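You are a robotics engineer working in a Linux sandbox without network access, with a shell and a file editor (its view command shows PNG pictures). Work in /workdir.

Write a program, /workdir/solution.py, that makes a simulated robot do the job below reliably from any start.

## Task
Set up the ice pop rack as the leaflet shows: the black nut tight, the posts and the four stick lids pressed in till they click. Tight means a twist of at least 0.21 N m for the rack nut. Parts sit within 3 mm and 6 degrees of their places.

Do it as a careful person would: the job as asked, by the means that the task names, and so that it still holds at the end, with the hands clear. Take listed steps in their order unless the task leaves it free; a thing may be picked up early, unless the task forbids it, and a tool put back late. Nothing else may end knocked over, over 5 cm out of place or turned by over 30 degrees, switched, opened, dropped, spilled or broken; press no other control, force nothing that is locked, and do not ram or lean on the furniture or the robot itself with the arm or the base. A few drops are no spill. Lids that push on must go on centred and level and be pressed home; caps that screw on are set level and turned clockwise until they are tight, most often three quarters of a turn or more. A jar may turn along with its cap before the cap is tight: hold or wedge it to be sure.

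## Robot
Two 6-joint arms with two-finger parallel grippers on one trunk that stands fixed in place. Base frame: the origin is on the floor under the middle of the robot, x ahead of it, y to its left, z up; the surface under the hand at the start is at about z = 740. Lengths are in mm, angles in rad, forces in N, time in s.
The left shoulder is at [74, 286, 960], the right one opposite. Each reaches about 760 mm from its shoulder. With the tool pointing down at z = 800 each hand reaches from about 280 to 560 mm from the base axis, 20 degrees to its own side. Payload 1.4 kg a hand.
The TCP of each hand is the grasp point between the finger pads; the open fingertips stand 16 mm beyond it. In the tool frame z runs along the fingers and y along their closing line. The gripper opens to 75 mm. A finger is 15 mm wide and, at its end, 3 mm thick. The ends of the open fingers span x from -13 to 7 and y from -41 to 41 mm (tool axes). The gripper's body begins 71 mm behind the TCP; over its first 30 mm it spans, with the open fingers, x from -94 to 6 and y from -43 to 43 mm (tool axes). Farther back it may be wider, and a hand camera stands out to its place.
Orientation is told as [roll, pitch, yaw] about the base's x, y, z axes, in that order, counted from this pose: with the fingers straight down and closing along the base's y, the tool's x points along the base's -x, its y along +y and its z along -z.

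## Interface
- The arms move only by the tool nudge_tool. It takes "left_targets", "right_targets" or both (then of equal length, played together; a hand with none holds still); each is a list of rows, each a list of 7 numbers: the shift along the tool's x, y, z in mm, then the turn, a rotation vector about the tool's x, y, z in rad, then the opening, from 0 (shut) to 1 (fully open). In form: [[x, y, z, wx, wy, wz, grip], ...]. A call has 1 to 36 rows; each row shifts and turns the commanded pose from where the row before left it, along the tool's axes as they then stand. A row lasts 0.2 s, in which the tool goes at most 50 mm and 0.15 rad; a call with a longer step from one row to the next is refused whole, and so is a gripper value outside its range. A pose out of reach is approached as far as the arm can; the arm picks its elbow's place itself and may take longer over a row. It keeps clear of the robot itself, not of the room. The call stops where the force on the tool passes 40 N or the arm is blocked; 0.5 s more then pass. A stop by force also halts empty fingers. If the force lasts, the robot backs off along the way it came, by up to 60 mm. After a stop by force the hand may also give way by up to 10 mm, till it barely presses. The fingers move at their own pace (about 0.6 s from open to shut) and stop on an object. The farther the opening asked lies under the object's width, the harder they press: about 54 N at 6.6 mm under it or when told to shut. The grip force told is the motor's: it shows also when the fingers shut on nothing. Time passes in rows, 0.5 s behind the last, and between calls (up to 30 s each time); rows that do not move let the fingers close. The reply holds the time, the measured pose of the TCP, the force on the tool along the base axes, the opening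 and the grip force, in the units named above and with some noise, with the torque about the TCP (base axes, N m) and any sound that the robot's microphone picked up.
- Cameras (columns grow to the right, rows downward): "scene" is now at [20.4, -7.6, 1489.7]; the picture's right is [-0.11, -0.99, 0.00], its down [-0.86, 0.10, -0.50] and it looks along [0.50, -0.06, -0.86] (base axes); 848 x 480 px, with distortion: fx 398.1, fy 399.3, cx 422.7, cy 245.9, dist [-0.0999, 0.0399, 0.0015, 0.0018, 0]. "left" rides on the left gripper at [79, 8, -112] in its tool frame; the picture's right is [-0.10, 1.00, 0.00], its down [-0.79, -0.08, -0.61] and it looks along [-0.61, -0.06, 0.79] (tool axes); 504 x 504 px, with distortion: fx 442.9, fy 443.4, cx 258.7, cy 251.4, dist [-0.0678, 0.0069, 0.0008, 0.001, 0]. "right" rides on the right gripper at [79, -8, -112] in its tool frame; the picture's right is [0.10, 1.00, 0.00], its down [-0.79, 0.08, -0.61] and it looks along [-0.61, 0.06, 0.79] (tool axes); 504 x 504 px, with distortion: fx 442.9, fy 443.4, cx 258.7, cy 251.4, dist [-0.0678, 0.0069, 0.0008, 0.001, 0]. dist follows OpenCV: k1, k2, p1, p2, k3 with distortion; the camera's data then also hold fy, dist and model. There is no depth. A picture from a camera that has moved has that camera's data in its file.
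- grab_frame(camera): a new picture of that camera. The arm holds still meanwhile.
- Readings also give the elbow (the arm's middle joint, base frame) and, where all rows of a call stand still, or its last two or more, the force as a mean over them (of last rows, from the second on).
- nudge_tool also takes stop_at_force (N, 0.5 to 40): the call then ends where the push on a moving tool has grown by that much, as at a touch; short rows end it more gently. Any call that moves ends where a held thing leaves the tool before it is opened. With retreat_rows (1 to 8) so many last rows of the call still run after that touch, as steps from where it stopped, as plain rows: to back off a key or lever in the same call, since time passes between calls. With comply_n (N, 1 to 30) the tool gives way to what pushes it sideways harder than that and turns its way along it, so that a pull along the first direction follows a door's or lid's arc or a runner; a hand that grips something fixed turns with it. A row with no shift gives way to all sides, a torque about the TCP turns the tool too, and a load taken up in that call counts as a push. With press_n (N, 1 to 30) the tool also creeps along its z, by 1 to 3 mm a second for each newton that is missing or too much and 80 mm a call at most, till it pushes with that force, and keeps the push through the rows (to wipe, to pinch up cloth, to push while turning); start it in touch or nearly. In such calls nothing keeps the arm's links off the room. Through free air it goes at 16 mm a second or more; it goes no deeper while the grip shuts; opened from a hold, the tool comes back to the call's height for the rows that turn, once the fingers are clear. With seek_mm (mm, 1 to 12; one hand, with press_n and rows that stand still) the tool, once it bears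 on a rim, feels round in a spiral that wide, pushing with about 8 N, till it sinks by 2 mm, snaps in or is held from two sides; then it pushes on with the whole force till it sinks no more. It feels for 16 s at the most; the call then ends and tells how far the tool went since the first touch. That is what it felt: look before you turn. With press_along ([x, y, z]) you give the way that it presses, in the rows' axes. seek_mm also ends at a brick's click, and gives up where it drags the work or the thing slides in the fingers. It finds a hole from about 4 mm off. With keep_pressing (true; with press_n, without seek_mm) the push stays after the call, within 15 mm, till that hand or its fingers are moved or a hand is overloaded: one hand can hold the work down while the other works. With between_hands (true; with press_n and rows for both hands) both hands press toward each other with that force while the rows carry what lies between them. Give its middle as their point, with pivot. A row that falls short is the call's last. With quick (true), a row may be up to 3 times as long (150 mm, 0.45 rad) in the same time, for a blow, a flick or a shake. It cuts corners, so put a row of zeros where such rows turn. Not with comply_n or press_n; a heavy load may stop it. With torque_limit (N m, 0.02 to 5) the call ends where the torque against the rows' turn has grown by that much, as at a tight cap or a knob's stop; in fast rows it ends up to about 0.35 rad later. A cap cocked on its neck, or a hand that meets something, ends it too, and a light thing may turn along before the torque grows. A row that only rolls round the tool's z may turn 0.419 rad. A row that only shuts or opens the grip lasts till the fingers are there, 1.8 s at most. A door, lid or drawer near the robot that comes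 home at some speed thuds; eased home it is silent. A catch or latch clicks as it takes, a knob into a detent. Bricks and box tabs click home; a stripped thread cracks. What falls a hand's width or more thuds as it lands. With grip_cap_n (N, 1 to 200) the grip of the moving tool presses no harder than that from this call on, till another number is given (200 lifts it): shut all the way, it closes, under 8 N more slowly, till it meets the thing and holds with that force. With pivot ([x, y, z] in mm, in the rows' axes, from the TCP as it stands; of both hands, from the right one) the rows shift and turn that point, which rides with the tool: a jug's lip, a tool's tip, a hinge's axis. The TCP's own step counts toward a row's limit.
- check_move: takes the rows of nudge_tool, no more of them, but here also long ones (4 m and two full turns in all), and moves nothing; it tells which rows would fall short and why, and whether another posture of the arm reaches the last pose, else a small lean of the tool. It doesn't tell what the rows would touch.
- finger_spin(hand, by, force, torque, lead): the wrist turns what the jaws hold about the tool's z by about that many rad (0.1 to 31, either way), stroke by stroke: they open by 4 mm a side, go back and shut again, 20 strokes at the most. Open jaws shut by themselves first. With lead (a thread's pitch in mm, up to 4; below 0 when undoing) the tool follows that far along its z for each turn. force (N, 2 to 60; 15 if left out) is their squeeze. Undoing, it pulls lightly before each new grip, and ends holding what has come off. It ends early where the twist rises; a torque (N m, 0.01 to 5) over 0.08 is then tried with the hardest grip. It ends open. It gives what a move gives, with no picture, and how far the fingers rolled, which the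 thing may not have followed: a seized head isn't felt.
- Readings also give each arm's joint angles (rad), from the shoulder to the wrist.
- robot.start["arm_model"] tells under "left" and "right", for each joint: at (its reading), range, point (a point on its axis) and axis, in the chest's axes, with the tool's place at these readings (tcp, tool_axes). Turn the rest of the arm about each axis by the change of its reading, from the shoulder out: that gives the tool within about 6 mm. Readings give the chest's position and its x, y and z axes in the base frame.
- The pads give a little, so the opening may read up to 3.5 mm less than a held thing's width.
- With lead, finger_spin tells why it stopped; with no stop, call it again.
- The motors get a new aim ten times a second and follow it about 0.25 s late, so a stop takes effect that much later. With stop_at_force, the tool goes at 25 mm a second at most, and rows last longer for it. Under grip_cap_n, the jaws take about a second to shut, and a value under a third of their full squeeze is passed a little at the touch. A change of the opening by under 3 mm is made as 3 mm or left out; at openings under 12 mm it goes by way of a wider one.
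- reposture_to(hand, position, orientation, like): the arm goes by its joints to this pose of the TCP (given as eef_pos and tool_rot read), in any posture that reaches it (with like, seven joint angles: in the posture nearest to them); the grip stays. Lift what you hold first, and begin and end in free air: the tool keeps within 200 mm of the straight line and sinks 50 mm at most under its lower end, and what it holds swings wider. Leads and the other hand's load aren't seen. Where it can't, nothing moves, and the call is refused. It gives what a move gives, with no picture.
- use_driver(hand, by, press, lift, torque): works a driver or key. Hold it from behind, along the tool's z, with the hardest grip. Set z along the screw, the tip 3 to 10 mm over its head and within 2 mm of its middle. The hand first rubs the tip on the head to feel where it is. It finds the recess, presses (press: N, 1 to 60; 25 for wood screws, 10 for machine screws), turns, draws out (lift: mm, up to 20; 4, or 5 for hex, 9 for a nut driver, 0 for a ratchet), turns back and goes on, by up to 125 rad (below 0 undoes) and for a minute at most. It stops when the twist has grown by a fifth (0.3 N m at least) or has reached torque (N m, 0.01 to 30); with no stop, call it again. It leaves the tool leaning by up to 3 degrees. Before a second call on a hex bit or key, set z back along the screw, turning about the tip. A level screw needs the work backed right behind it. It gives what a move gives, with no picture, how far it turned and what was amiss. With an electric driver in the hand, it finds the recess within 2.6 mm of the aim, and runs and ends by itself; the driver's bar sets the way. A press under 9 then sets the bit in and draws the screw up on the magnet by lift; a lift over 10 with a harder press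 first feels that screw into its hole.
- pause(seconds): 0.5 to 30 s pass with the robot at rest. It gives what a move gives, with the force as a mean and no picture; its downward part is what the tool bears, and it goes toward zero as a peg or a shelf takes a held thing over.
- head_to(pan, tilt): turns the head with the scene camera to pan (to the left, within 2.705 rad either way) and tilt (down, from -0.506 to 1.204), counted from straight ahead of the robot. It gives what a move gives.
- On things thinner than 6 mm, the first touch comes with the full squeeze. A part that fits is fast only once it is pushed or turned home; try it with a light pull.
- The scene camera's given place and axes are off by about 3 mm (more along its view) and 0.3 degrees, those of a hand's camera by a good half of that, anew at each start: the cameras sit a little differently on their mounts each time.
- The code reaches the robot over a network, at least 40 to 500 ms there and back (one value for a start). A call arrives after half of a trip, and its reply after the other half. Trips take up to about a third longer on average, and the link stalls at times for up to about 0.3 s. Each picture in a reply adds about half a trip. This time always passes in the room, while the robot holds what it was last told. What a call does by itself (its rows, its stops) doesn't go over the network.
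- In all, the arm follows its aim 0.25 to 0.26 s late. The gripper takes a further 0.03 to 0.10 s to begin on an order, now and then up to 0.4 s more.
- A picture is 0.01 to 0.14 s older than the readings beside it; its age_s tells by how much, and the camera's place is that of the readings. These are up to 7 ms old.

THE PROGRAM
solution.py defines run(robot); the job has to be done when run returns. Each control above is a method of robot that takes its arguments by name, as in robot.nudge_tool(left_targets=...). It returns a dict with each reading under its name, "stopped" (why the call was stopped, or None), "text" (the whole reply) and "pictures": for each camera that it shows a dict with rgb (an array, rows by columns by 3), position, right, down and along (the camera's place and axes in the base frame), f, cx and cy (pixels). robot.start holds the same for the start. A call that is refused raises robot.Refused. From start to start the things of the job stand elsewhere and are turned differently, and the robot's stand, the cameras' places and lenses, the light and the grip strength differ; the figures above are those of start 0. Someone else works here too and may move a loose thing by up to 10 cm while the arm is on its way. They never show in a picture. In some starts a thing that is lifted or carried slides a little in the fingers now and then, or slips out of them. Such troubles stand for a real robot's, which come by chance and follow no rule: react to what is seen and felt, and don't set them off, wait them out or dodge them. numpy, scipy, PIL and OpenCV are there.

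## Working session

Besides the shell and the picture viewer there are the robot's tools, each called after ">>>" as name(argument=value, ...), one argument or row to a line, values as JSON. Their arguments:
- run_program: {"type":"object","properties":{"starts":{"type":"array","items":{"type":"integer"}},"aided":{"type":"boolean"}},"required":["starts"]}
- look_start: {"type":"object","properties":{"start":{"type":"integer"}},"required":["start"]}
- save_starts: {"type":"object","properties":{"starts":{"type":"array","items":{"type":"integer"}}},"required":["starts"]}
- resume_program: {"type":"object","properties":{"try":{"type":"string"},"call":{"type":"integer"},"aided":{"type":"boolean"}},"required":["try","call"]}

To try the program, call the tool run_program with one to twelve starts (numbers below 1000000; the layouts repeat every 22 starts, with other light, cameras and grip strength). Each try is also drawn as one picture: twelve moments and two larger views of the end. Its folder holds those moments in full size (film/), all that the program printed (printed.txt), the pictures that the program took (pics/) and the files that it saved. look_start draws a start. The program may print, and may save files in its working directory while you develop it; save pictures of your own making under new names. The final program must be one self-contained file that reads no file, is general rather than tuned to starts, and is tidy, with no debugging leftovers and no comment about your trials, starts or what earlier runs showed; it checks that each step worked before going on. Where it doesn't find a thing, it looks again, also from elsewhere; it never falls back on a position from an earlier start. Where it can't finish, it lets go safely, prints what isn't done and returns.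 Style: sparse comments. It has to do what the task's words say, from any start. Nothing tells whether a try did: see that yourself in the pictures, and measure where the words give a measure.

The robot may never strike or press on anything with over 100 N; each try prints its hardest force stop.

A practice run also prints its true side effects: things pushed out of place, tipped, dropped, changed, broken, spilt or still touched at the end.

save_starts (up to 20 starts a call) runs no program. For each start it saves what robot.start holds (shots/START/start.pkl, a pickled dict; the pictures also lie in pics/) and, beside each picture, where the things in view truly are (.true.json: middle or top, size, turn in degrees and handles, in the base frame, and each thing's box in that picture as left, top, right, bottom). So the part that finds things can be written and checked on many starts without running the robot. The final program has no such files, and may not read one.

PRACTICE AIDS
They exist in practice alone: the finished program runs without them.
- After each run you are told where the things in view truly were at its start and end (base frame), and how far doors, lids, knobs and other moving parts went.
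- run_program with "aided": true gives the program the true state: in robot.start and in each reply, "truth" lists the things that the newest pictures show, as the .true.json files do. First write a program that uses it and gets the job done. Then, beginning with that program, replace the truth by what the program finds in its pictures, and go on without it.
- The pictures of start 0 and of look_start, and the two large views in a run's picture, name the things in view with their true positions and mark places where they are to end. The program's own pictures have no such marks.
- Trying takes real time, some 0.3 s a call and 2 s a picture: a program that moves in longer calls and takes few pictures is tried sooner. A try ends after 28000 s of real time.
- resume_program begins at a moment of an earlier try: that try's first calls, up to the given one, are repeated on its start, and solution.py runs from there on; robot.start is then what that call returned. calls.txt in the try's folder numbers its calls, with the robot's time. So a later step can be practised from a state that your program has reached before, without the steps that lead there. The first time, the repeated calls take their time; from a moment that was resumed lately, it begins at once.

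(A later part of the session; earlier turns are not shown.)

>>> run_program(
  starts=[4,5,6,7,8,9,10,11],
)

```text
start 4: the program ran to its end; ended at 714 s after 264 calls; force stops 0; side effects: none; picture: runs/016_start4/film.png
truly, at the start (base frame, mm): mold plate middle [605.0, 50.0, 756.0], turned -90.0 degrees; round pop mold middle [422.0, 499.0, 784.0], turned 75.0 degrees; round pop mold middle [574.0, 463.0, 784.0], turned 26.0 degrees; flat pop mold middle [330.0, -7.0, 784.0], turned -96.0 degrees; flat pop mold middle [536.0, 312.0, 792.0], turned -151.0 degrees; rack post middle [335.0, 377.0, 793.0], turned -88.0 degrees; rack post middle [337.0, 327.0, 793.0], turned -88.0 degrees; rack nut middle [350.0, 152.0, 751.0], turned -133.0 degrees; round stick lid middle [320.0, -110.0, 762.0], turned 96.0 degrees; round stick lid middle [613.0, -261.0, 763.0], turned 165.0 degrees; flat stick lid middle [649.0, -65.0, 758.0], turned -30.0 degrees; flat stick lid middle [570.0, -9.0, 760.0], turned -180.0 degrees; rack base middle [470.0, 50.0, 793.0], turned -90.0 degrees; mold board middle [416.0, 329.0, 755.0], turned -88.0 degrees; lid board middle [475.0, -265.0, 773.0], turned -90.0 degrees; plate rest middle [605.0, 50.0, 747.0], turned -90.0 degrees
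truly, at the end (base frame, mm): mold plate middle [605.0, 50.0, 756.0], turned -90.0 degrees; round pop mold middle [422.0, 499.0, 784.0], turned 75.0 degrees; round pop mold middle [574.0, 463.0, 784.0], turned 26.0 degrees; flat pop mold middle [330.0, -7.0, 784.0], turned -96.0 degrees; flat pop mold middle [536.0, 312.0, 792.0], turned -151.0 degrees; rack post middle [502.0, 143.0, 757.0], turned -25.0 degrees; rack post middle [562.0, 129.0, 749.0], turned 14.0 degrees; rack nut middle [350.0, 152.0, 751.0], turned -133.0 degrees; round stick lid middle [320.0, -110.0, 762.0], turned 96.0 degrees; round stick lid middle [613.0, -261.0, 763.0], turned 165.0 degrees; flat stick lid middle [343.0, -461.0, 758.0], turned -90.0 degrees; flat stick lid middle [426.0, -228.0, 806.0], turned 120.0 degrees; mold board middle [416.0, 329.0, 755.0], turned -88.0 degrees; lid board middle [475.0, -266.0, 773.0], turned -90.0 degrees
Not done: post, post, plate, nut, round mold, round mold, flat mold, flat mold, round lid, round lid, flat lid, flat lid (the post lies otherwise than expected).

start 5: the program ran to its end; ended at 901 s after 450 calls; force stops 0; side effects: none; picture: runs/016_start5/film.png
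truly, at the start (base frame, mm): mold plate middle [675.0, -36.0, 756.0], turned -90.0 degrees; round pop mold middle [723.0, 301.0, 792.0], turned -76.0 degrees; round pop mold middle [475.0, 427.0, 784.0], turned 140.0 degrees; flat pop mold middle [379.0, 408.0, 784.0], turned 83.0 degrees; flat pop mold middle [430.0, 111.0, 752.0], turned 64.0 degrees; rack post middle [526.0, 297.0, 793.0], turned -93.0 degrees; rack post middle [523.0, 248.0, 793.0], turned -93.0 degrees; rack nut middle [420.0, 166.0, 751.0], turned -18.0 degrees; round stick lid middle [402.0, -102.0, 763.0], turned -83.0 degrees; round stick lid middle [459.0, -296.0, 770.0], turned -37.0 degrees; flat stick lid middle [348.0, -143.0, 759.0], turned 165.0 degrees; flat stick lid middle [486.0, -480.0, 758.0], turned -177.0 degrees; rack base middle [520.0, -50.0, 793.0], turned -90.0 degrees; lid board middle [510.0, -345.0, 773.0], turned -122.0 degrees
truly, at the end (base frame, mm): mold plate middle [589.0, -43.0, 748.0], turned -91.0 degrees; round pop mold middle [723.0, 301.0, 792.0], turned -76.0 degrees; round pop mold middle [475.0, 427.0, 784.0], turned 140.0 degrees; flat pop mold middle [379.0, 408.0, 784.0], turned 83.0 degrees; flat pop mold middle [430.0, 111.0, 752.0], turned 64.0 degrees; rack post middle [521.0, 92.0, 794.0], turned -119.0 degrees; rack post middle [521.0, -192.0, 794.0], turned -132.0 degrees; rack nut middle [420.0, 166.0, 751.0], turned -18.0 degrees; round stick lid middle [402.0, -102.0, 763.0], turned -83.0 degrees; round stick lid middle [459.0, -296.0, 770.0], turned -37.0 degrees; flat stick lid middle [348.0, -143.0, 759.0], turned 165.0 degrees; flat stick lid middle [486.0, -480.0, 758.0], turned -177.0 degrees; lid board middle [510.0, -345.0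, 773.0], turned -122.0 degrees
Not done: plate, nut, round mold, round mold, flat mold, flat mold, round lid, round lid, flat lid, flat lid (the plate cannot be brought to its place).

start 6: the program ran to its end; ended at 2073 s after 929 calls; force stops 0; side effects: none; picture: runs/016_start6/film.png
truly, at the start (base frame, mm): mold plate middle [539.0, -13.0, 756.0], turned -89.0 degrees; round pop mold middle [368.0, 371.0, 792.0], turned 2.0 degrees; round pop mold middle [277.0, 20.0, 784.0], turned 93.0 degrees; flat pop mold middle [555.0, 234.0, 784.0], turned -103.0 degrees; flat pop mold middle [384.0, 160.0, 759.0], turned 99.0 degrees; rack post middle [303.0, 343.0, 793.0], turned -88.0 degrees; rack post middle [305.0, 293.0, 793.0], turned -88.0 degrees; round stick lid middle [570.0, -206.0, 762.0], turned -13.0 degrees; round stick lid middle [343.0, -224.0, 762.0], turned 77.0 degrees; flat stick lid middle [555.0, -265.0, 758.0], turned 158.0 degrees; flat stick lid middle [296.0, -375.0, 758.0], turned -82.0 degrees; mold board middle [385.0, 297.0, 755.0], turned -88.0 degrees; rack base middle [420.0, 0.0, 793.0], turned -90.0 degrees; lid board middle [417.0, -331.0, 773.0], turned -89.0 degrees; plate rest middle [539.0, -13.0, 747.0], turned -89.0 degrees; ice pop rack leaflet middle [755.0, 34.0, 873.0], turned -93.0 degrees
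truly, at the end (base frame, mm): mold plate middle [423.0, 0.0, 830.0], turned -91.0 degrees; round pop mold middle [423.0, 54.0, 801.0], turned -44.0 degrees; round pop mold middle [422.0, -56.0, 801.0], turned 69.0 degrees; flat pop mold middle [421.0, -104.0, 801.0], turned -91.0 degrees; flat pop mold middle [425.0, 102.0, 801.0], turned 89.0 degrees; rack post middle [426.0, 142.0, 794.0], turned -3.0 degrees; rack nut middle [423.0, 0.0, 844.0], turned 132.0 degrees; round stick lid middle [422.0, -56.0, 839.0], turned -131.0 degrees; round stick lid middle [423.0, 54.0, 839.0], turned -164.0 degrees; flat stick lid middle [421.0, -104.0, 839.0], turned -91.0 degrees; flat stick lid middle [425.0, 102.0, 839.0], turned -91.0 degrees; lid board middle [417.0, -331.0, 773.0], turned -89.0 degrees; mold board middle [385.0, 297.0, 755.0], turned -88.0 degrees

start 7: the program ran to its end; ended at 1388 s after 675 calls; force stops 0; side effects: none; picture: runs/016_start7/film.png
truly, at the start (base frame, mm): mold plate middle [555.0, -50.0, 756.0], turned -90.0 degrees; round pop mold middle [271.0, 235.0, 784.0], turned -179.0 degrees; round pop mold middle [282.0, 25.0, 784.0], turned 28.0 degrees; flat pop mold middle [462.0, 161.0, 784.0], turned 173.0 degrees; flat pop mold middle [630.0, 97.0, 784.0], turned -84.0 degrees; rack post middle [403.0, 370.0, 793.0], turned -105.0 degrees; rack post middle [390.0, 321.0, 793.0], turned -105.0 degrees; rack nut middle [265.0, 109.0, 751.0], turned -74.0 degrees; round stick lid middle [244.0, -234.0, 763.0], turned -173.0 degrees; round stick lid middle [337.0, -390.0, 763.0], turned 173.0 degrees; flat stick lid middle [612.0, -179.0, 758.0], turned 116.0 degrees; flat stick lid middle [506.0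, -195.0, 759.0], turned -157.0 degrees; rack base middle [420.0, -50.0, 793.0], turned -90.0 degrees; mold board middle [467.0, 300.0, 755.0], turned -105.0 degrees; plate rest middle [555.0, -50.0, 747.0], turned -90.0 degrees; lid board middle [494.0, -368.0, 773.0], turned -94.0 degrees
truly, at the end (base frame, mm): mold plate middle [420.0, -49.0, 830.0], turned -90.0 degrees; round pop mold middle [420.0, -103.0, 801.0], turned 163.0 degrees; round pop mold middle [420.0, 6.0, 801.0], turned -19.0 degrees; flat pop mold middle [419.0, -153.0, 801.0], turned 90.0 degrees; flat pop mold middle [420.0, 54.0, 801.0], turned -90.0 degrees; rack post middle [420.0, -192.0, 794.0], turned -90.0 degrees; rack post middle [420.0, 92.0, 794.0], turned -135.0 degrees; rack nut middle [420.0, -50.0, 844.0], turned -162.0 degrees; round stick lid middle [420.0, 6.0, 839.0], turned 70.0 degrees; round stick lid middle [420.0, -103.0, 839.0], turned -90.0 degrees; flat stick lid middle [419.0, -153.0, 839.0], turned 90.0 degrees; flat stick lid middle [420.0, 54.0, 839.0], turned -91.0 degrees; lid board middle [494.0, -368.0, 773.0], turned -94.0 degrees; mold board middle [467.0, 300.0, 755.0], turned -105.0 degrees

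start 8: the program ran to its end; ended at 1110 s after 691 calls; force stops 0; side effects: none; picture: runs/016_start8/film.png
truly, at the start (base frame, mm): mold plate middle [617.0, -3.0, 756.0], turned -92.0 degrees; round pop mold middle [364.0, 70.0, 784.0], turned -153.0 degrees; round pop mold middle [323.0, 328.0, 784.0], turned 43.0 degrees; flat pop mold middle [505.0, 374.0, 792.0], turned 120.0 degrees; flat pop mold middle [497.0, 159.0, 784.0], turned -15.0 degrees; rack post middle [418.0, 331.0, 793.0], turned -81.0 degrees; rack post middle [425.0, 282.0, 793.0], turned -81.0 degrees; rack nut middle [467.0, 229.0, 759.0], turned -100.0 degrees; round stick lid middle [618.0, -208.0, 762.0], turned 135.0 degrees; flat stick lid middle [327.0, -462.0, 758.0], turned 161.0 degrees; flat stick lid middle [346.0, -318.0, 758.0], turned 46.0 degrees; rack base middle [470.0, -50.0, 793.0], turned -90.0 degrees; mold board middle [504.0, 294.0, 755.0], turned -81.0 degrees; plate rest middle [617.0, -3.0, 747.0], turned -92.0 degrees; lid board middle [466.0, -407.0, 773.0], turned -94.0 degrees
truly, at the end (base frame, mm): mold plate middle [468.0, -51.0, 830.0], turned -91.0 degrees; round pop mold middle [468.0, -104.0, 801.0], turned -164.0 degrees; round pop mold middle [468.0, 3.0, 801.0], turned 28.0 degrees; flat pop mold middle [466.0, -154.0, 801.0], turned 89.0 degrees; flat pop mold middle [470.0, 52.0, 801.0], turned -91.0 degrees; rack post middle [470.0, 92.0, 794.0], turned -106.0 degrees; rack post middle [465.0, -192.0, 794.0], turned -121.0 degrees; rack nut middle [467.0, -50.0, 844.0], turned 169.0 degrees; round stick lid middle [468.0, -104.0, 839.0], turned -121.0 degrees; round stick lid middle [468.0, 3.0, 839.0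], turned -33.0 degrees; flat stick lid middle [466.0, -154.0, 839.0], turned -91.0 degrees; flat stick lid middle [470.0, 52.0, 839.0], turned 89.0 degrees; lid board middle [467.0, -407.0, 773.0], turned -93.0 degrees; mold board middle [504.0, 294.0, 755.0], turned -81.0 degrees

start 9: the program ran to its end; ended at 1067 s after 620 calls; force stops 0; side effects: none; picture: runs/016_start9/film.png
truly, at the start (base frame, mm): mold plate middle [555.0, -115.0, 756.0], turned -93.0 degrees; round pop mold middle [260.0, -105.0, 784.0], turned -98.0 degrees; round pop mold middle [257.0, 293.0, 784.0], turned -165.0 degrees; flat pop mold middle [385.0, 306.0, 784.0], turned 64.0 degrees; flat pop mold middle [570.0, 101.0, 784.0], turned 169.0 degrees; rack post middle [295.0, 215.0, 793.0], turned -90.0 degrees; rack post middle [295.0, 165.0, 793.0], turned -90.0 degrees; rack nut middle [267.0, 18.0, 751.0], turned 123.0 degrees; round stick lid middle [481.0, -284.0, 763.0], turned 139.0 degrees; round stick lid middle [288.0, -623.0, 763.0], turned -110.0 degrees; flat stick lid middle [259.0, -262.0, 758.0], turned -172.0 degrees; flat stick lid middle [297.0, -439.0, 762.0], turned 163.0 degrees; rack base middle [370.0, -150.0, 793.0], turned -90.0 degrees; mold board middle [375.0, 165.0, 755.0], turned -90.0 degrees; lid board middle [406.0, -421.0, 773.0], turned -93.0 degrees; plate rest middle [555.0, -115.0, 747.0], turned -93.0 degrees
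truly, at the end (base frame, mm): mold plate middle [370.0, -150.0, 830.0], turned -90.0 degrees; round pop mold middle [368.0, -96.0, 801.0], turned -114.0 degrees; round pop mold middle [370.0, -204.0, 801.0], turned 177.0 degrees; flat pop mold middle [370.0, -253.0, 801.0], turned -89.0 degrees; flat pop mold middle [369.0, -46.0, 801.0], turned 90.0 degrees; rack post middle [370.0, -8.0, 794.0], turned -120.0 degrees; rack post middle [370.0, -292.0, 794.0], turned -135.0 degrees; rack nut middle [370.0, -150.0, 844.0], turned 49.0 degrees; round stick lid middle [368.0, -96.0, 839.0], turned -147.0 degrees; round stick lid middle [370.0, -204.0, 839.0], turned 116.0 degrees; flat stick lid middle [369.0, -46.0, 839.0], turned -90.0 degrees; flat stick lid middle [370.0, -253.0, 839.0], turned -87.0 degrees; lid board middle [406.0, -421.0, 773.0], turned -93.0 degrees; mold board middle [375.0, 165.0, 755.0], turned -90.0 degrees; rack base middle [370.0, -150.0, 793.0], turned -90.0 degrees

start 10: the program ran to its end; ended at 1026 s after 605 calls; force stops 0; side effects: none; picture: runs/016_start10/film.png
truly, at the start (base frame, mm): mold plate middle [501.0, 44.0, 756.0], turned -92.0 degrees; round pop mold middle [469.0, 404.0, 792.0], turned 36.0 degrees; round pop mold middle [439.0, 546.0, 757.0], turned 137.0 degrees; flat pop mold middle [211.0, 356.0, 784.0], turned -163.0 degrees; flat pop mold middle [455.0, 264.0, 784.0], turned 85.0 degrees; rack post middle [323.0, 476.0, 793.0], turned -100.0 degrees; rack post middle [314.0, 427.0, 793.0], turned -100.0 degrees; rack nut middle [227.0, 201.0, 751.0], turned -89.0 degrees; round stick lid middle [516.0, -178.0, 762.0], turned 124.0 degrees; round stick lid middle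 [204.0, -187.0, 763.0], turned -140.0 degrees; flat stick lid middle [512.0, -337.0, 758.0], turned 87.0 degrees; flat stick lid middle [361.0, -363.0, 765.0], turned 31.0 degrees; mold board middle [393.0, 413.0, 755.0], turned -100.0 degrees; lid board middle [370.0, -308.0, 773.0], turned -87.0 degrees; rack base middle [370.0, 50.0, 793.0], turned -90.0 degrees; plate rest middle [501.0, 44.0, 747.0], turned -92.0 degrees
truly, at the end (base frame, mm): mold plate middle [371.0, 49.0, 830.0], turned -90.0 degrees; round pop mold middle [371.0, -5.0, 801.0], turned -15.0 degrees; round pop mold middle [371.0, 105.0, 801.0], turned -27.0 degrees; flat pop mold middle [372.0, 153.0, 801.0], turned -90.0 degrees; flat pop mold middle [371.0, -54.0, 801.0], turned -90.0 degrees; rack post middle [370.0, -92.0, 794.0], turned 179.0 degrees; rack post middle [370.0, 192.0, 794.0], turned -150.0 degrees; rack nut middle [370.0, 50.0, 844.0], turned -120.0 degrees; round stick lid middle [371.0, -5.0, 839.0], turned -150.0 degrees; round stick lid middle [371.0, 105.0, 839.0], turned -107.0 degrees; flat stick lid middle [372.0, 153.0, 839.0], turned -90.0 degrees; flat stick lid middle [371.0, -54.0, 839.0], turned -90.0 degrees; mold board middle [393.0, 413.0, 755.0], turned -100.0 degrees; lid board middle [370.0, -308.0, 773.0], turned -87.0 degrees

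start 11: the program ran to its end; ended at 1021 s after 450 calls; force stops 0; side effects: ip knob on the floor; picture: runs/016_start11/film.png
truly, at the start (base frame, mm): mold plate middle [497.0, -43.0, 756.0], turned -89.0 degrees; round pop mold middle [540.0, 179.0, 784.0], turned 159.0 degrees; round pop mold middle [213.0, 309.0, 784.0], turned 86.0 degrees; flat pop mold middle [572.0, 278.0, 784.0], turned 8.0 degrees; flat pop mold middle [352.0, 415.0, 784.0], turned 159.0 degrees; rack post middle [295.0, 315.0, 793.0], turned -90.0 degrees; rack post middle [295.0, 265.0, 793.0], turned -90.0 degrees; rack nut middle [290.0, 425.0, 751.0], turned 109.0 degrees; round stick lid middle [334.0, -363.0, 771.0], turned 16.0 degrees; round stick lid middle [493.0, -236.0, 763.0], turned -116.0 degrees; flat stick lid middle [283.0, -463.0, 758.0], turned -79.0 degrees; flat stick lid middle [419.0, -432.0, 758.0], turned -162.0 degrees; mold board middle [375.0, 265.0, 755.0], turned -90.0 degrees; lid board middle [308.0, -347.0, 773.0], turned -90.0 degrees; rack base middle [370.0, -50.0, 793.0], turned -90.0 degrees; plate rest middle [497.0, -43.0, 747.0], turned -89.0 degrees
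truly, at the end (base frame, mm): mold plate middle [371.0, -50.0, 831.0], turned -90.0 degrees; round pop mold middle [540.0, 179.0, 784.0], turned 159.0 degrees; round pop mold middle [213.0, 309.0, 784.0], turned 86.0 degrees; flat pop mold middle [572.0, 278.0, 784.0], turned 8.0 degrees; flat pop mold middle [352.0, 415.0, 784.0], turned 159.0 degrees; rack post middle [370.0, -192.0, 794.0], turned -120.0 degrees; rack post middle [370.0, 92.0, 794.0], turned -120.0 degrees; round stick lid middle [334.0, -363.0, 771.0], turned 16.0 degrees; round stick lid middle [493.0, -236.0, 763.0], turned -116.0 degrees; flat stick lid middle [283.0, -463.0, 758.0], turned -79.0 degrees; flat stick lid middle [419.0, -432.0, 758.0], turned -162.0 degrees; lid board middle [308.0, -347.0, 773.0], turned -90.0 degrees; mold board middle [375.0, 265.0, 755.0], turned -90.0 degrees
Not done: nut, round mold, round mold, flat mold, flat mold, round lid, round lid, flat lid, flat lid (the nut cannot be brought to its place).
```

```bash
cd /workdir; for s in 4 5 6 7 8 9 10 11; do echo == $s; grep -E "SETBACK|END" runs/016_start$s/log.txt | sed 's/  */ /g' | cut -c1-130 | head -24; done
```

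```text
== 4
 74 166.5 !! SETBACK the left arm was stopped: stopped in row 13 (left hand): the held thing left the tool; the commanded pose is 
100 251.7 !! SETBACK the left arm was stopped: stopped in row 17 (left hand): the held thing left the tool; the commanded pose is 
182 0.0 !! SETBACK the post lies otherwise than expected
208 0.0 !! SETBACK a post was not found
208 0.0 !! SETBACK a post was not found
208 0.0 !! SETBACK a post was not found
208 0.0 !! SETBACK a post was not found
234 0.0 !! SETBACK a post was not found
234 0.0 !! SETBACK a post was not found
234 0.0 !! SETBACK a post was not found
234 0.0 !! SETBACK a post was not found
263 0.0 !! SETBACK the post lies otherwise than expected
264 713.8 END cpu 202 looks 102 rss 251
== 5
224 370.6 !! SETBACK the plate does not go in
289 465.6 !! SETBACK the plate does not go in
308 0.0 !! SETBACK the plate lies otherwise than expected
316 0.0 !! SETBACK the plate lies otherwise than expected
344 0.0 !! SETBACK the plate lies otherwise than expected
352 0.0 !! SETBACK the plate lies otherwise than expected
392 0.0 !! SETBACK the plate lies otherwise than expected
397 0.0 !! SETBACK the plate cannot be brought to its place
423 0.0 !! SETBACK the plate cannot be brought to its place
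423 0.0 !! SETBACK the plate cannot be brought to its place
423 0.0 !! SETBACK the plate cannot be brought to its place
423 0.0 !! SETBACK the plate cannot be brought to its place
449 0.0 !! SETBACK the plate cannot be brought to its place
450 900.5 END cpu 112 looks 101 rss 253
== 6
 28 0.0 !! SETBACK the flat mold lies otherwise than expected
 42 126.0 !! SETBACK the left arm was stopped: stopped in row 5 (left hand): the held thing left the tool; the commanded pose is n
126 0.0 !! SETBACK the post lies otherwise than expected
143 0.0 !! SETBACK the post lies otherwise than expected
216 615.5 !! SETBACK the fingers missed the post
223 0.0 !! SETBACK the post lies otherwise than expected
284 0.0 !! SETBACK the flat mold lies otherwise than expected
326 0.0 !! SETBACK the flat mold lies otherwise than expected
606 0.0 !! SETBACK the left arm finds no free way
627 1544.7 !! SETBACK the left arm was stopped: stopped in row 6 (left hand): the held thing left the tool; the commanded pose is 
929 2073.0 END cpu 302 looks 215 rss 277
== 7
332 0.0 !! SETBACK the round lid has turned in the hand
340 0.0 !! SETBACK the round lid has turned in the hand
360 0.0 !! SETBACK there is no place for the round lid as it is held
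362 0.0 !! SETBACK there is no place for the round lid as it is held
397 0.0 !! SETBACK the round lid has turned in the hand
407 0.0 !! SETBACK the round lid has turned in the hand
454 0.0 !! SETBACK the round lid has turned in the hand
675 1387.4 END cpu 133 looks 111 rss 263
== 8
188 0.0 !! SETBACK the plate does not sit right
691 1110.2 END cpu 104 looks 92 rss 232
== 9
281 0.0 !! SETBACK there is no place for the flat mold as it is held
283 0.0 !! SETBACK there is no place for the flat mold as it is held
330 0.0 !! SETBACK the flat mold does not sit right
367 699.6 !! SETBACK the right arm was stopped: stopped in row 6 (right hand): the held thing left the tool; the commanded pose is
620 1067.3 END cpu 109 looks 96 rss 232
== 10
392 0.0 !! SETBACK the round lid has turned in the hand
401 0.0 !! SETBACK the round lid has turned in the hand
605 1025.8 END cpu 98 looks 86 rss 229
== 11
135 238.6 !! SETBACK the right arm falls short
143 250.9 !! SETBACK the fingers missed the nut
205 0.0 !! SETBACK the nut lies otherwise than expected
231 0.0 !! SETBACK the nut cannot be brought to its place
231 0.0 !! SETBACK the nut cannot be brought to its place
231 0.0 !! SETBACK the nut cannot be brought to its place
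231 0.0 !! SETBACK the nut cannot be brought to its place
293 0.0 !! SETBACK the nut lies otherwise than expected
307 0.0 !! SETBACK the nut lies otherwise than expected
309 0.0 !! SETBACK the nut lies otherwise than expected
343 0.0 !! SETBACK the nut cannot be brought to its place
449 0.0 !! SETBACK the nut cannot be brought to its place
450 1021.3 END cpu 234 looks 168 rss 255
```

```bash
cd /workdir; awk '$1>=26 && $1<=184' runs/016_start4/log.txt | grep -vE "^ *[0-9]+ +[0-9.]+ +- [lr] [0-9]+ .*w 75" | sed 's/  */ /g; s/lag \[[^]]*\] \[[^]]*\]//' | cut -c1-190 | sed -n '1,200p' | grep -vE "found" | awk 'NR>0' | head -150
```

```text
 26 0.0 look 0.1s
 26 0.0 STATE [] cpu 25
 26 0.0 J.make_room
 26 0.0 J.pick flat lid[564.6 -8.3 763.3] l98 right w18 pitch50 skew0 cost6.2
 28 0.0 look 0.6s base 0.70 d3.0; plate 0.70 d3.3; flat lid 0.83 d2.8; flat lid 0.78 d2.8;
 29 78.4 - r 1 at [493.8 -33.1 804.9]  F [-0.2 0.4 0.7] Tz -0.01 w 31.6 grip_c=200 
 30 80.3 - r 6 at [522.5 -24.4 779.7]  F [ 0.1 -0.8 -0.2] Tz -0.01 w 31.6 
 31 81.1 - r 1 at [521.8 -25.2 777.1]  F [-0.4 0. 0.4] Tz -0.03 w 31.6 
 32 82.8 - r 6 at [535.8 -19.8 766. ]  F [-1.5 -0.7 1.3] Tz 0.00 w 31.6 stop_a=10 
 33 83.8 - r 1 at [535.8 -19.8 765.8]  F [-1.5 -0.6 0. ] Tz -0.03 w 15.7 grip_c=200 
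 34 85.2 - r 4 at [535.2 -19.5 789. ]  F [-0.2 0.4 -0.5] Tz 0.02 w 15.4 held [564.9 -8.1 783.9] 
 35 0.0 look 0.6s plate 0.79 d0.9; flat lid 0.81 d0.9; flat lid 0.79 d1.0;
 35 0.0 J.put flat lid[564.5 -8.6 782.9] l97 right w18 pitch50 skew0 cost6.2
 36 91.1 - r 23 at [ 414.8 -219.7 894.3]  F [ 0.6 0.2 -0.6] Tz -0.03 w 15.4 held [ 418.9 -227.8 864.1] 
 36 91.1 J.lower right lid board[ 418.8 -228.3 804.8] l0
 37 0.0 look 0.5s lid board 0.84 d1.6; flat lid 0.82 d0.6; round lid 0.85 d2.1;
 38 92.9 - r 3 at [ 413.6 -220.3 889.9]  F [ 0.5 0.2 -0.3] Tz -0.04 w 15.4 held [ 417.8 -228.5 860.1] 
 39 93.6 - r 1 at [ 414.1 -220.3 889.2]  F [-0.1 0.2 -0.2] Tz 0.00 w 15.4 held [ 418.4 -228.5 859.4] 
 40 95.2 - r 5 at [ 414.2 -219.7 878.3]  F [0.6 0.5 0.2] Tz -0.01 w 15.4 held [ 418.7 -227.8 848.5] stop_a=10 
 41 98.0 - r 11 at [ 414.5 -220. 834. ]  F [-0.9 -0.1 2.5] Tz 0.00 w 15.4 held [ 419.1 -228.1 804.3] stop_a=10 
 42 98.8 - r 1 at [ 414.5 -219.9 834.4]  F [-0.5 0.5 0.8] Tz 0.01 w 15.4 held [ 419.1 -228. 804.6] 
 43 99.7 - r 1 at [ 414.6 -220.5 834.1]  F [-0.4 0.6 -0.5] Tz 0.01 w 25.4 held [ 419.4 -228.6 804.4] grip_c=200 
 44 101.5 - r 6 at [ 391.6 -182.7 872.1]  F [ 0.3 0.6 -0.2] Tz -0.01 w 25.4 
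 44 101.5 J.pick flat lid[643. -65.8 758. ] l107 right w10 pitch150 skew4 cost21.3
 45 113.9 - r 25 at [563.9 -51.4 823.3]  F [ 1.2 -0.1 0.4] Tz -0.02 w 74.8 
 46 0.0 look 0.4s plate 0.59 d2.3; flat lid 0.79 d1.3;
 47 115.4 - r 1 at [564.5 -51.4 821.7]  F [-0.6 0. 0. ] Tz 0.00 w 35.9 grip_c=200 
 48 117.2 - r 6 at [592.6 -49.1 793.2]  F [-1.6 -0.1 -0.1] Tz 0.02 w 35.9 
 49 118.9 - r 6 at [605.7 -47.5 778.3]  F [-1.6 -1. 0.3] Tz -0.01 w 35.9 stop_a=10 
 50 120.1 - r 1 at [604.9 -48.1 777.4]  F [-0.4 -0.4 -1. ] Tz 0.00 w 8.6 grip_c=200 
 51 121.5 - r 4 at [604. -48.7 799.3]  F [-0.2 0.2 -0.8] Tz -0.03 w 8.6 held [647.1 -46.3 780.2] 
 52 0.0 look 0.4s plate 0.62 d1.4; flat lid 0.91 d2.9;
 52 0.0 J.put flat lid[649.7 -45.7 781. ] l104 right w10 pitch150 skew4 cost21.3
 53 126.8 - r 21 at [ 336.3 -410.8 793.9]  F [0.9 0.3 0.5] Tz 0.01 w 8.6 held [ 337.4 -454.7 773.4] 
 53 126.8 J.lower right table[ 337.1 -455.9 758.4] l107
 54 0.0 look 0.3s flat lid 0.96 d0.8;
 55 128.4 - r 3 at [ 336.3 -411. 787.3]  F [0.2 0.8 0.2] Tz 0.01 w 8.6 held [ 336.6 -455.7 766.8] 
 56 129.3 - r 1 at [ 337.3 -412.4 786.6]  F [ 1.3 0.5 -0.9] Tz 0.02 w 8.6 held [ 337.3 -456.9 765.8] 
 57 130.1 - r 1 at [ 335.6 -411.3 787. ]  F [1.6 0.2 0. ] Tz -0.04 w 8.6 held [ 335.9 -455.9 766.4] 
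 58 130.9 - r 1 at [ 337.9 -410.7 787.8]  F [-1.6 0.3 0.4] Tz -0.01 w 8.6 held [ 338.2 -455.1 766.8] 
 59 132.5 - r 5 at [ 336.7 -411.9 778.1]  F [0.3 0.9 1.9] Tz -0.01 w 8.6 held [ 336.9 -456.3 757.1] stop_a=10 
 60 133.3 - r 1 at [ 336.7 -412.1 778.4]  F [0.5 0.3 1. ] Tz 0.03 w 8.6 held [ 336.9 -456.5 757.5] 
 61 134.2 - r 1 at [ 336.6 -412.3 778.3]  F [ 0.2 0.7 -0.8] Tz 0.01 w 17.8 held [ 336.6 -456.7 757.4] grip_c=200 
 62 136.0 - r 6 at [ 336.5 -375.7 824.9]  F [ 0. -0.4 -0.1] Tz 0.04 w 17.8 
 62 136.0 J.install post
 62 136.0 J.pick post[334.4 333.2 793.2] l0 left w18 pitch30 skew0 cost1.6
 65 0.0 look 0.8s base 0.55 d2.6; plate 0.54 d2.4; mold board 0.66 d4.6; lid board 0.63 d1.8; flat mold 0.67 d3.4; round lid 0.59 d1.9; post 0.57 d4.6; post 0.65 d4.7; nut 0.60 d3.5;
 66 154.4 - l 1 at [313.7 362.6 865.1]  F [-1.3 -0.2 0.5] Tz -0.03 w 31.9 grip_c=200 
 67 155.5 - l 3 at [318.3 359.6 868.1]  F [-0.4 -1.3 -0.2] Tz 0.00 w 31.9 
 68 157.3 - l 6 at [327.6 344.1 835.1]  F [-0.4 0.4 0.7] Tz -0.06 w 31.9 
 69 158.1 - l 1 at [328.8 343.6 834.1]  F [0.2 0.3 1. ] Tz -0.03 w 31.9 
 70 159.8 - l 6 at [332.5 334.7 817.3]  F [-0.5 1. 0.1] Tz -0.03 w 31.9 stop_a=10 
 71 161.2 - l 1 at [332.9 334.9 816.8]  F [-0.4 0.1 0. ] Tz 0.01 w 16.7 grip_c=200 
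 72 162.6 - l 4 at [332.7 334.8 841.1]  F [ 0.4 0.6 -0.9] Tz 0.00 w 16.7 held [334.6 331.3 774. ] 
 73 0.0 look 0.7s plate 0.52 d1.8; mold board 0.66 d1.0; flat mold 0.68 d2.4; flat lid 0.68 d2.8; round lid 0.80 d4.1; post 0.68 d0.6; post 0.65 d1.0; nut 0.65 d1.2;
 73 0.0 J.put post[336.1 330.5 817.4] l0 left w18 pitch30 skew0 cost1.6
 74 166.5 - l 18 at [510. 90.6 875.8]  F [-2.5 0.3 -0.4] Tz -0.02 w 0.0 held [515.4 89.3 809.2] stopped in row 13 (left hand): the held thing left the tool; the commanded pose is now the mea
 74 166.5 !! SETBACK the left arm was stopped: stopped in row 13 (left hand): the held thing left the tool; the commanded pose is now the measured one
 74 166.5 J.let_go left
 74 166.5 W.lose post[513.1 87.7 852.8] l4
 75 167.4 - l 1 at [509.8 89.5 876.1]  F [-1.1 -0.1 -0.7] Tz -0.02 w 14.0 grip_c=200 
 75 167.4 J.install post
 75 167.4 J.scan (39, 3) 2
 76 171.4 - l 16 at [409.4 148.4 931.7]  F [ 0.3 -1.1 -1.3] Tz 0.01 w 74.8 
 77 0.0 look 0.3s base 0.85 d2.3; plate 0.59 d2.3; mold board 0.52 d1.7; flat mold 0.67 d2.0; nut 0.56 d1.8;
 78 178.1 - l 28 at [200.9 495.6 982.8]  F [-0.2 0.9 -0.3] Tz -0.03 w 74.8 
 80 0.0 look 0.2s base 0.86 d3.4; plate 0.77 d2.0;
 80 0.0 J.scan (148, 3) 4
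 82 199.4 - l 27 at [ 417.5 159.3 1059.9]  F [-0.1 0.2 -0.5] Tz 0.00 w 74.8 
 83 0.0 look 0.3s base 0.89 d0.7; plate 0.80 d0.7; mold board 0.81 d0.8; flat mold 0.68 d2.0; round lid 0.69 d1.0;
 84 201.9 - l 8 at [422.3 197.6 998.5]  F [-1. 1.3 -1.1] Tz -0.06 w 74.8 
 85 0.0 look 0.3s base 0.92 d0.8; plate 0.83 d0.8; mold board 0.71 d1.1; flat mold 0.65 d0.9;
 86 207.5 - l 23 at [200.8 495.2 983.2]  F [0.5 0.3 0.9] Tz -0.02 w 74.8 
 88 0.0 look 0.3s base 0.80 d2.1; plate 0.81 d1.7; flat mold 0.66 d3.1; nut 0.81 d3.6;
 90 0.0 regained mold board [-0.8 0.5 0. ] was 0.40
 90 0.0 look 0.5s base 0.57 d3.8; plate 0.69 d3.8; flat mold 0.74 d3.8; flat mold 0.71 d5.2; round lid 0.80 d3.5; round mold 0.94 d5.6; nut 0.88 d4.3; mold board 0.62 d5.3;
 90 0.0 J.pick post[333.3 379.4 793.4] l0 left w18 pitch30 skew0 cost1.7
 92 239.0 - l 17 at [314.6 409.2 855.9]  F [0.1 0.8 1. ] Tz 0.00 w 74.8 
 93 0.0 look 0.4s base 0.54 d0.6; plate 0.57 d1.1; mold board 0.70 d1.1; lid board 0.75 d0.3; flat mold 0.78 d1.3; post 0.60 d0.5; nut 0.64 d0.4; BAD round lid 0.49/0.58
 94 241.0 - l 1 at [314.7 409.8 855.1]  F [-0.3 0.4 0.2] Tz 0.00 w 31.3 grip_c=200 
 95 242.9 - l 6 at [325.5 391.3 822.5]  F [0.1 0. 0.7] Tz 0.02 w 31.3 
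 96 244.7 - l 6 at [331.9 382. 804.3]  F [ 0.4 -0.5 0.4] Tz -0.03 w 31.3 stop_a=10 
 97 245.7 - l 1 at [331.1 382.2 803.8]  F [0.1 0.6 0.5] Tz 0.03 w 16.7 grip_c=200 
 98 247.0 - l 4 at [330.8 381.9 827.2]  F [-0.3 -0.5 -0.9] Tz -0.03 w 16.7 held [332.6 378.9 773. ] 
 99 0.0 look 0.6s mold board 0.65 d1.3; flat mold 0.81 d1.6; flat mold 0.69 d2.1; flat lid 0.70 d3.1; round lid 0.76 d2.1; post 0.76 d1.0; nut 0.74 d1.3;
 99 0.0 J.put post[333.1 377.5 815.8] l1 left w18 pitch30 skew0 cost1.7
100 251.7 - l 23 at [525.7 104.4 872.6]  F [-0.7 -0.6 0.5] Tz -0.04 w 0.0 held [530.5 109.7 818.4] heard: thud stopped in row 17 (left hand): the held thing left the tool; the commanded pose
100 251.7 !! SETBACK the left arm was stopped: stopped in row 17 (left hand): the held thing left the tool; the commanded pose is now the measured one
100 251.7 J.let_go left
100 251.7 W.lose post[529.4 103.2 861.7] l9
101 252.7 - l 1 at [525.6 104.2 872.8]  F [ 0.1 0.7 -0.5] Tz 0.02 w 14.0 grip_c=200 
101 252.7 J.install post
101 252.7 J.scan (40, 3) 2
103 0.0 look 0.3s base 0.87 d0.9; plate 0.70 d1.1;
105 0.0 look 0.3s base 0.83 d1.1; plate 0.58 d1.6; nut 0.72 d0.8;
105 0.0 J.scan (142, 3) 4
107 0.0 look 0.5s base 0.84 d1.6; plate 0.76 d1.8; mold board 0.50 d1.4; flat mold 0.71 d1.6; round mold 0.74 d2.0; BAD post 0.26/0.72
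109 0.0 look 0.4s base 0.56 d1.0; plate 0.66 d1.3; mold board 0.70 d0.8; flat mold 0.67 d1.1; nut 0.79 d0.8; BAD post 0.39/1.00
111 0.0 W.lose post[701.2 77.1 852.6] l88
111 0.0 look 0.4s base 0.67 d1.1; plate 0.69 d1.4; mold board 0.84 d1.3; flat mold 0.76 d1.2; nut 0.63 d1.1; BAD post 0.20/0.64
114 0.0 look 0.4s base 0.79 d2.3; plate 0.83 d2.2; flat mold 0.73 d2.6; flat mold 0.52 d2.2; flat lid 0.92 d3.5; round lid 0.86 d2.8; nut 0.85 d2.6;
114 0.0 J.scan (462, 3) 10
117 0.0 look 0.4s base 0.54 d1.9; plate 0.71 d2.3; mold board 0.61 d1.6; lid board 0.58 d2.7; flat mold 0.80 d1.6; flat lid 0.74 d2.8; round lid 0.72 d3.1; round lid 0.83 d1.7; nut 0.77 d1.6
119 0.0 look 0.3s base 0.85 d1.2; lid board 0.64 d1.1; flat lid 0.79 d1.1; flat lid 0.62 d2.6; round lid 0.72 d1.0;
121 0.0 look 0.3s base 0.68 d2.1; plate 0.67 d2.3; lid board 0.64 d2.4; flat mold 0.79 d2.0; flat lid 0.77 d2.1; flat lid 0.64 d2.6; round lid 0.75 d2.6; round lid 0.80 d2.1;
123 0.0 look 0.3s mold board 0.81 d0.7; flat mold 0.67 d0.6; round mold 0.85 d0.8; round mold 0.87 d1.4; nut 0.68 d0.9;
125 0.0 look 0.2s mold board 0.88 d2.0;
127 0.0 look 0.2s mold board 0.59 d0.9; flat mold 0.62 d1.0; round mold 0.73 d0.7; round mold 0.84 d1.0;
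129 0.0 regained lid board [ 1.4 -2.1 0. ] was 0.42
129 0.0 look 0.4s base 0.86 d1.6; plate 0.76 d1.7; flat mold 0.74 d1.4; round lid 0.83 d2.1; nut 0.81 d1.5; lid board 0.71 d2.7;
132 0.0 look 0.2s lid board 0.90 d1.7; flat lid 0.98 d1.1; flat lid 0.79 d2.2;
134 0.0 look 0.2s flat lid 0.94 d0.9;
136 0.0 look 0.2s base 0.65 d3.4; plate 0.73 d3.6; mold board 0.62 d4.1; flat mold 0.74 d3.5; flat mold 0.61 d3.9; round lid 0.80 d3.4; round mold 0.94 d4.3; nut 0.84 d3.8;
136 0.0 J.scan (462, 3) 10
139 0.0 look 0.4s base 0.81 d1.0; plate 0.75 d0.8; lid board 0.66 d1.7; flat mold 0.91 d1.2; flat lid 0.77 d1.5; flat lid 0.66 d1.9; round lid 0.71 d1.3; round lid 0.77 d1.3; nut 0.82 d1.0;
141 0.0 look 0.3s plate 0.69 d0.5; mold board 0.70 d0.7; flat mold 0.67 d0.6; round mold 0.83 d0.5;
143 0.0 look 0.2s mold board 0.66 d0.8; round mold 0.88 d0.7;
146 0.0 look 0.3s base 0.70 d4.0; plate 0.72 d4.2; mold board 0.56 d5.1; flat mold 0.86 d4.0; flat mold 0.76 d5.0; flat lid 0.91 d3.5; round lid 0.81 d3.9; round mold 0.90 d5.7; nut 0.90 d4.
148 0.0 look 0.2s lid board 0.74 d1.3; flat lid 0.85 d1.4;
150 0.0 look 0.2s flat lid 0.86 d1.3;
152 0.0 look 0.3s base 0.70 d2.0; lid board 0.81 d2.0; flat mold 0.72 d2.1; flat lid 0.70 d1.9; round lid 0.78 d2.1;
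154 0.0 look 0.2s lid board 0.84 d0.8; flat lid 0.88 d0.7; round lid 0.82 d1.1;
156 0.0 look 0.3s base 0.82 d1.6; plate 0.81 d1.8; flat mold 0.72 d1.4; round lid 0.79 d1.4; nut 0.86 d1.7;
158 0.0 look 0.3s base 0.74 d1.6; plate 0.73 d1.8; mold board 0.60 d1.3; flat mold 0.86 d1.6; flat mold 0.77 d1.5; round mold 0.85 d1.4; round mold 0.86 d1.5; nut 0.86 d1.4;
158 0.0 J.scan (462, 3) 10
161 0.0 look 0.3s base 0.77 d0.5; plate 0.79 d0.8; lid board 0.54 d0.3; flat mold 0.76 d0.4; round lid 0.72 d0.6; round lid 0.68 d0.3; nut 0.60 d0.7;
163 0.0 look 0.3s base 0.83 d0.7; plate 0.69 d0.6; lid board 0.67 d0.7; flat mold 0.78 d0.8; flat lid 0.78 d0.7; flat lid 0.62 d0.8; round lid 0.73 d0.6; round lid 0.92 d0.8;
165 0.0 look 0.3s base 0.56 d1.2; plate 0.66 d1.3; mold board 0.67 d1.1; flat mold 0.67 d1.2; round mold 0.75 d1.1; round mold 0.82 d1.2;
167 0.0 look 0.3s plate 0.61 d1.9; mold board 0.66 d1.0; flat mold 0.70 d1.2; round mold 0.76 d0.5; round mold 0.84 d0.9;
169 0.0 look 0.3s base 0.86 d1.7; plate 0.78 d1.9; mold board 0.62 d1.9; flat mold 0.75 d1.6;
171 0.0 look 0.4s base 0.70 d1.3; plate 0.72 d1.9; lid board 0.63 d2.4; flat mold 0.86 d1.1; flat lid 0.77 d2.1; flat lid 0.68 d3.1; round lid 0.67 d2.7; round lid 0.79 d1.5;
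174 0.0 look 0.3s lid board 0.70 d1.4; flat lid 0.65 d1.3; flat lid 0.84 d0.9; round lid 0.89 d1.6;
176 0.0 look 0.2s lid board 0.88 d0.9; flat lid 0.85 d1.1;
178 0.0 look 0.3s base 0.68 d2.1; plate 0.73 d2.2; mold board 0.65 d2.4; flat mold 0.77 d2.4; round mold 0.83 d2.5; round mold 0.88 d2.5; nut 0.82 d2.2;
180 0.0 look 0.4s base 0.79 d2.4; plate 0.77 d2.9; mold board 0.71 d2.5; flat mold 0.74 d2.7; round mold 0.85 d2.8; round mold 0.84 d3.2;
180 0.0 J.pick post[ 742.1 -125. 771.2] l55 right w18 pitch40 skew5 cost9.9
182 0.0 look 0.3s post 0.52 d14.7;
182 0.0 !! SETBACK the post lies otherwise than expected
182 0.0 J.survey
182 0.0 J.scan (462, 3) 12
```

```bash
cd /workdir; cat dev/mont.py; ls runs/016_start4/pics | head -5; cat runs/016_start4/pics/$(ls runs/016_start4/pics | grep json | sed -n 20p); python dev/mont.py 016_start4 103 105 107 109 111 114
```

```text
import sys, cv2, numpy as np
d=sys.argv[1]; ns=sys.argv[2:]
ims=[cv2.imread(f"/workdir/runs/{d}/ov/{int(n):04d}.jpg") for n in ns]
c=min(len(ims),3)
while len(ims)%c: ims.append(np.zeros_like(ims[0]))
cv2.imwrite("/tmp/m.png",np.vstack([np.hstack(ims[i:i+c]) for i in range(0,len(ims),c)]))
000_left.json
000_left.png
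000_right.json
000_right.png
000_scene.json
{"position": [473.1, -59.3, 828.3], "right": [-0.1396, 0.989, -0.0483], "down": [0.0861, 0.0608, 0.9944], "along": [0.9864, 0.1346, -0.0937], "f": 442.9, "cx": 258.7, "cy": 251.4, "fy": 443.4, "dist": [-0.0678, 0.0069, 0.0008, 0.001, 0], "model": "radial", "age_s": 0.022}
```

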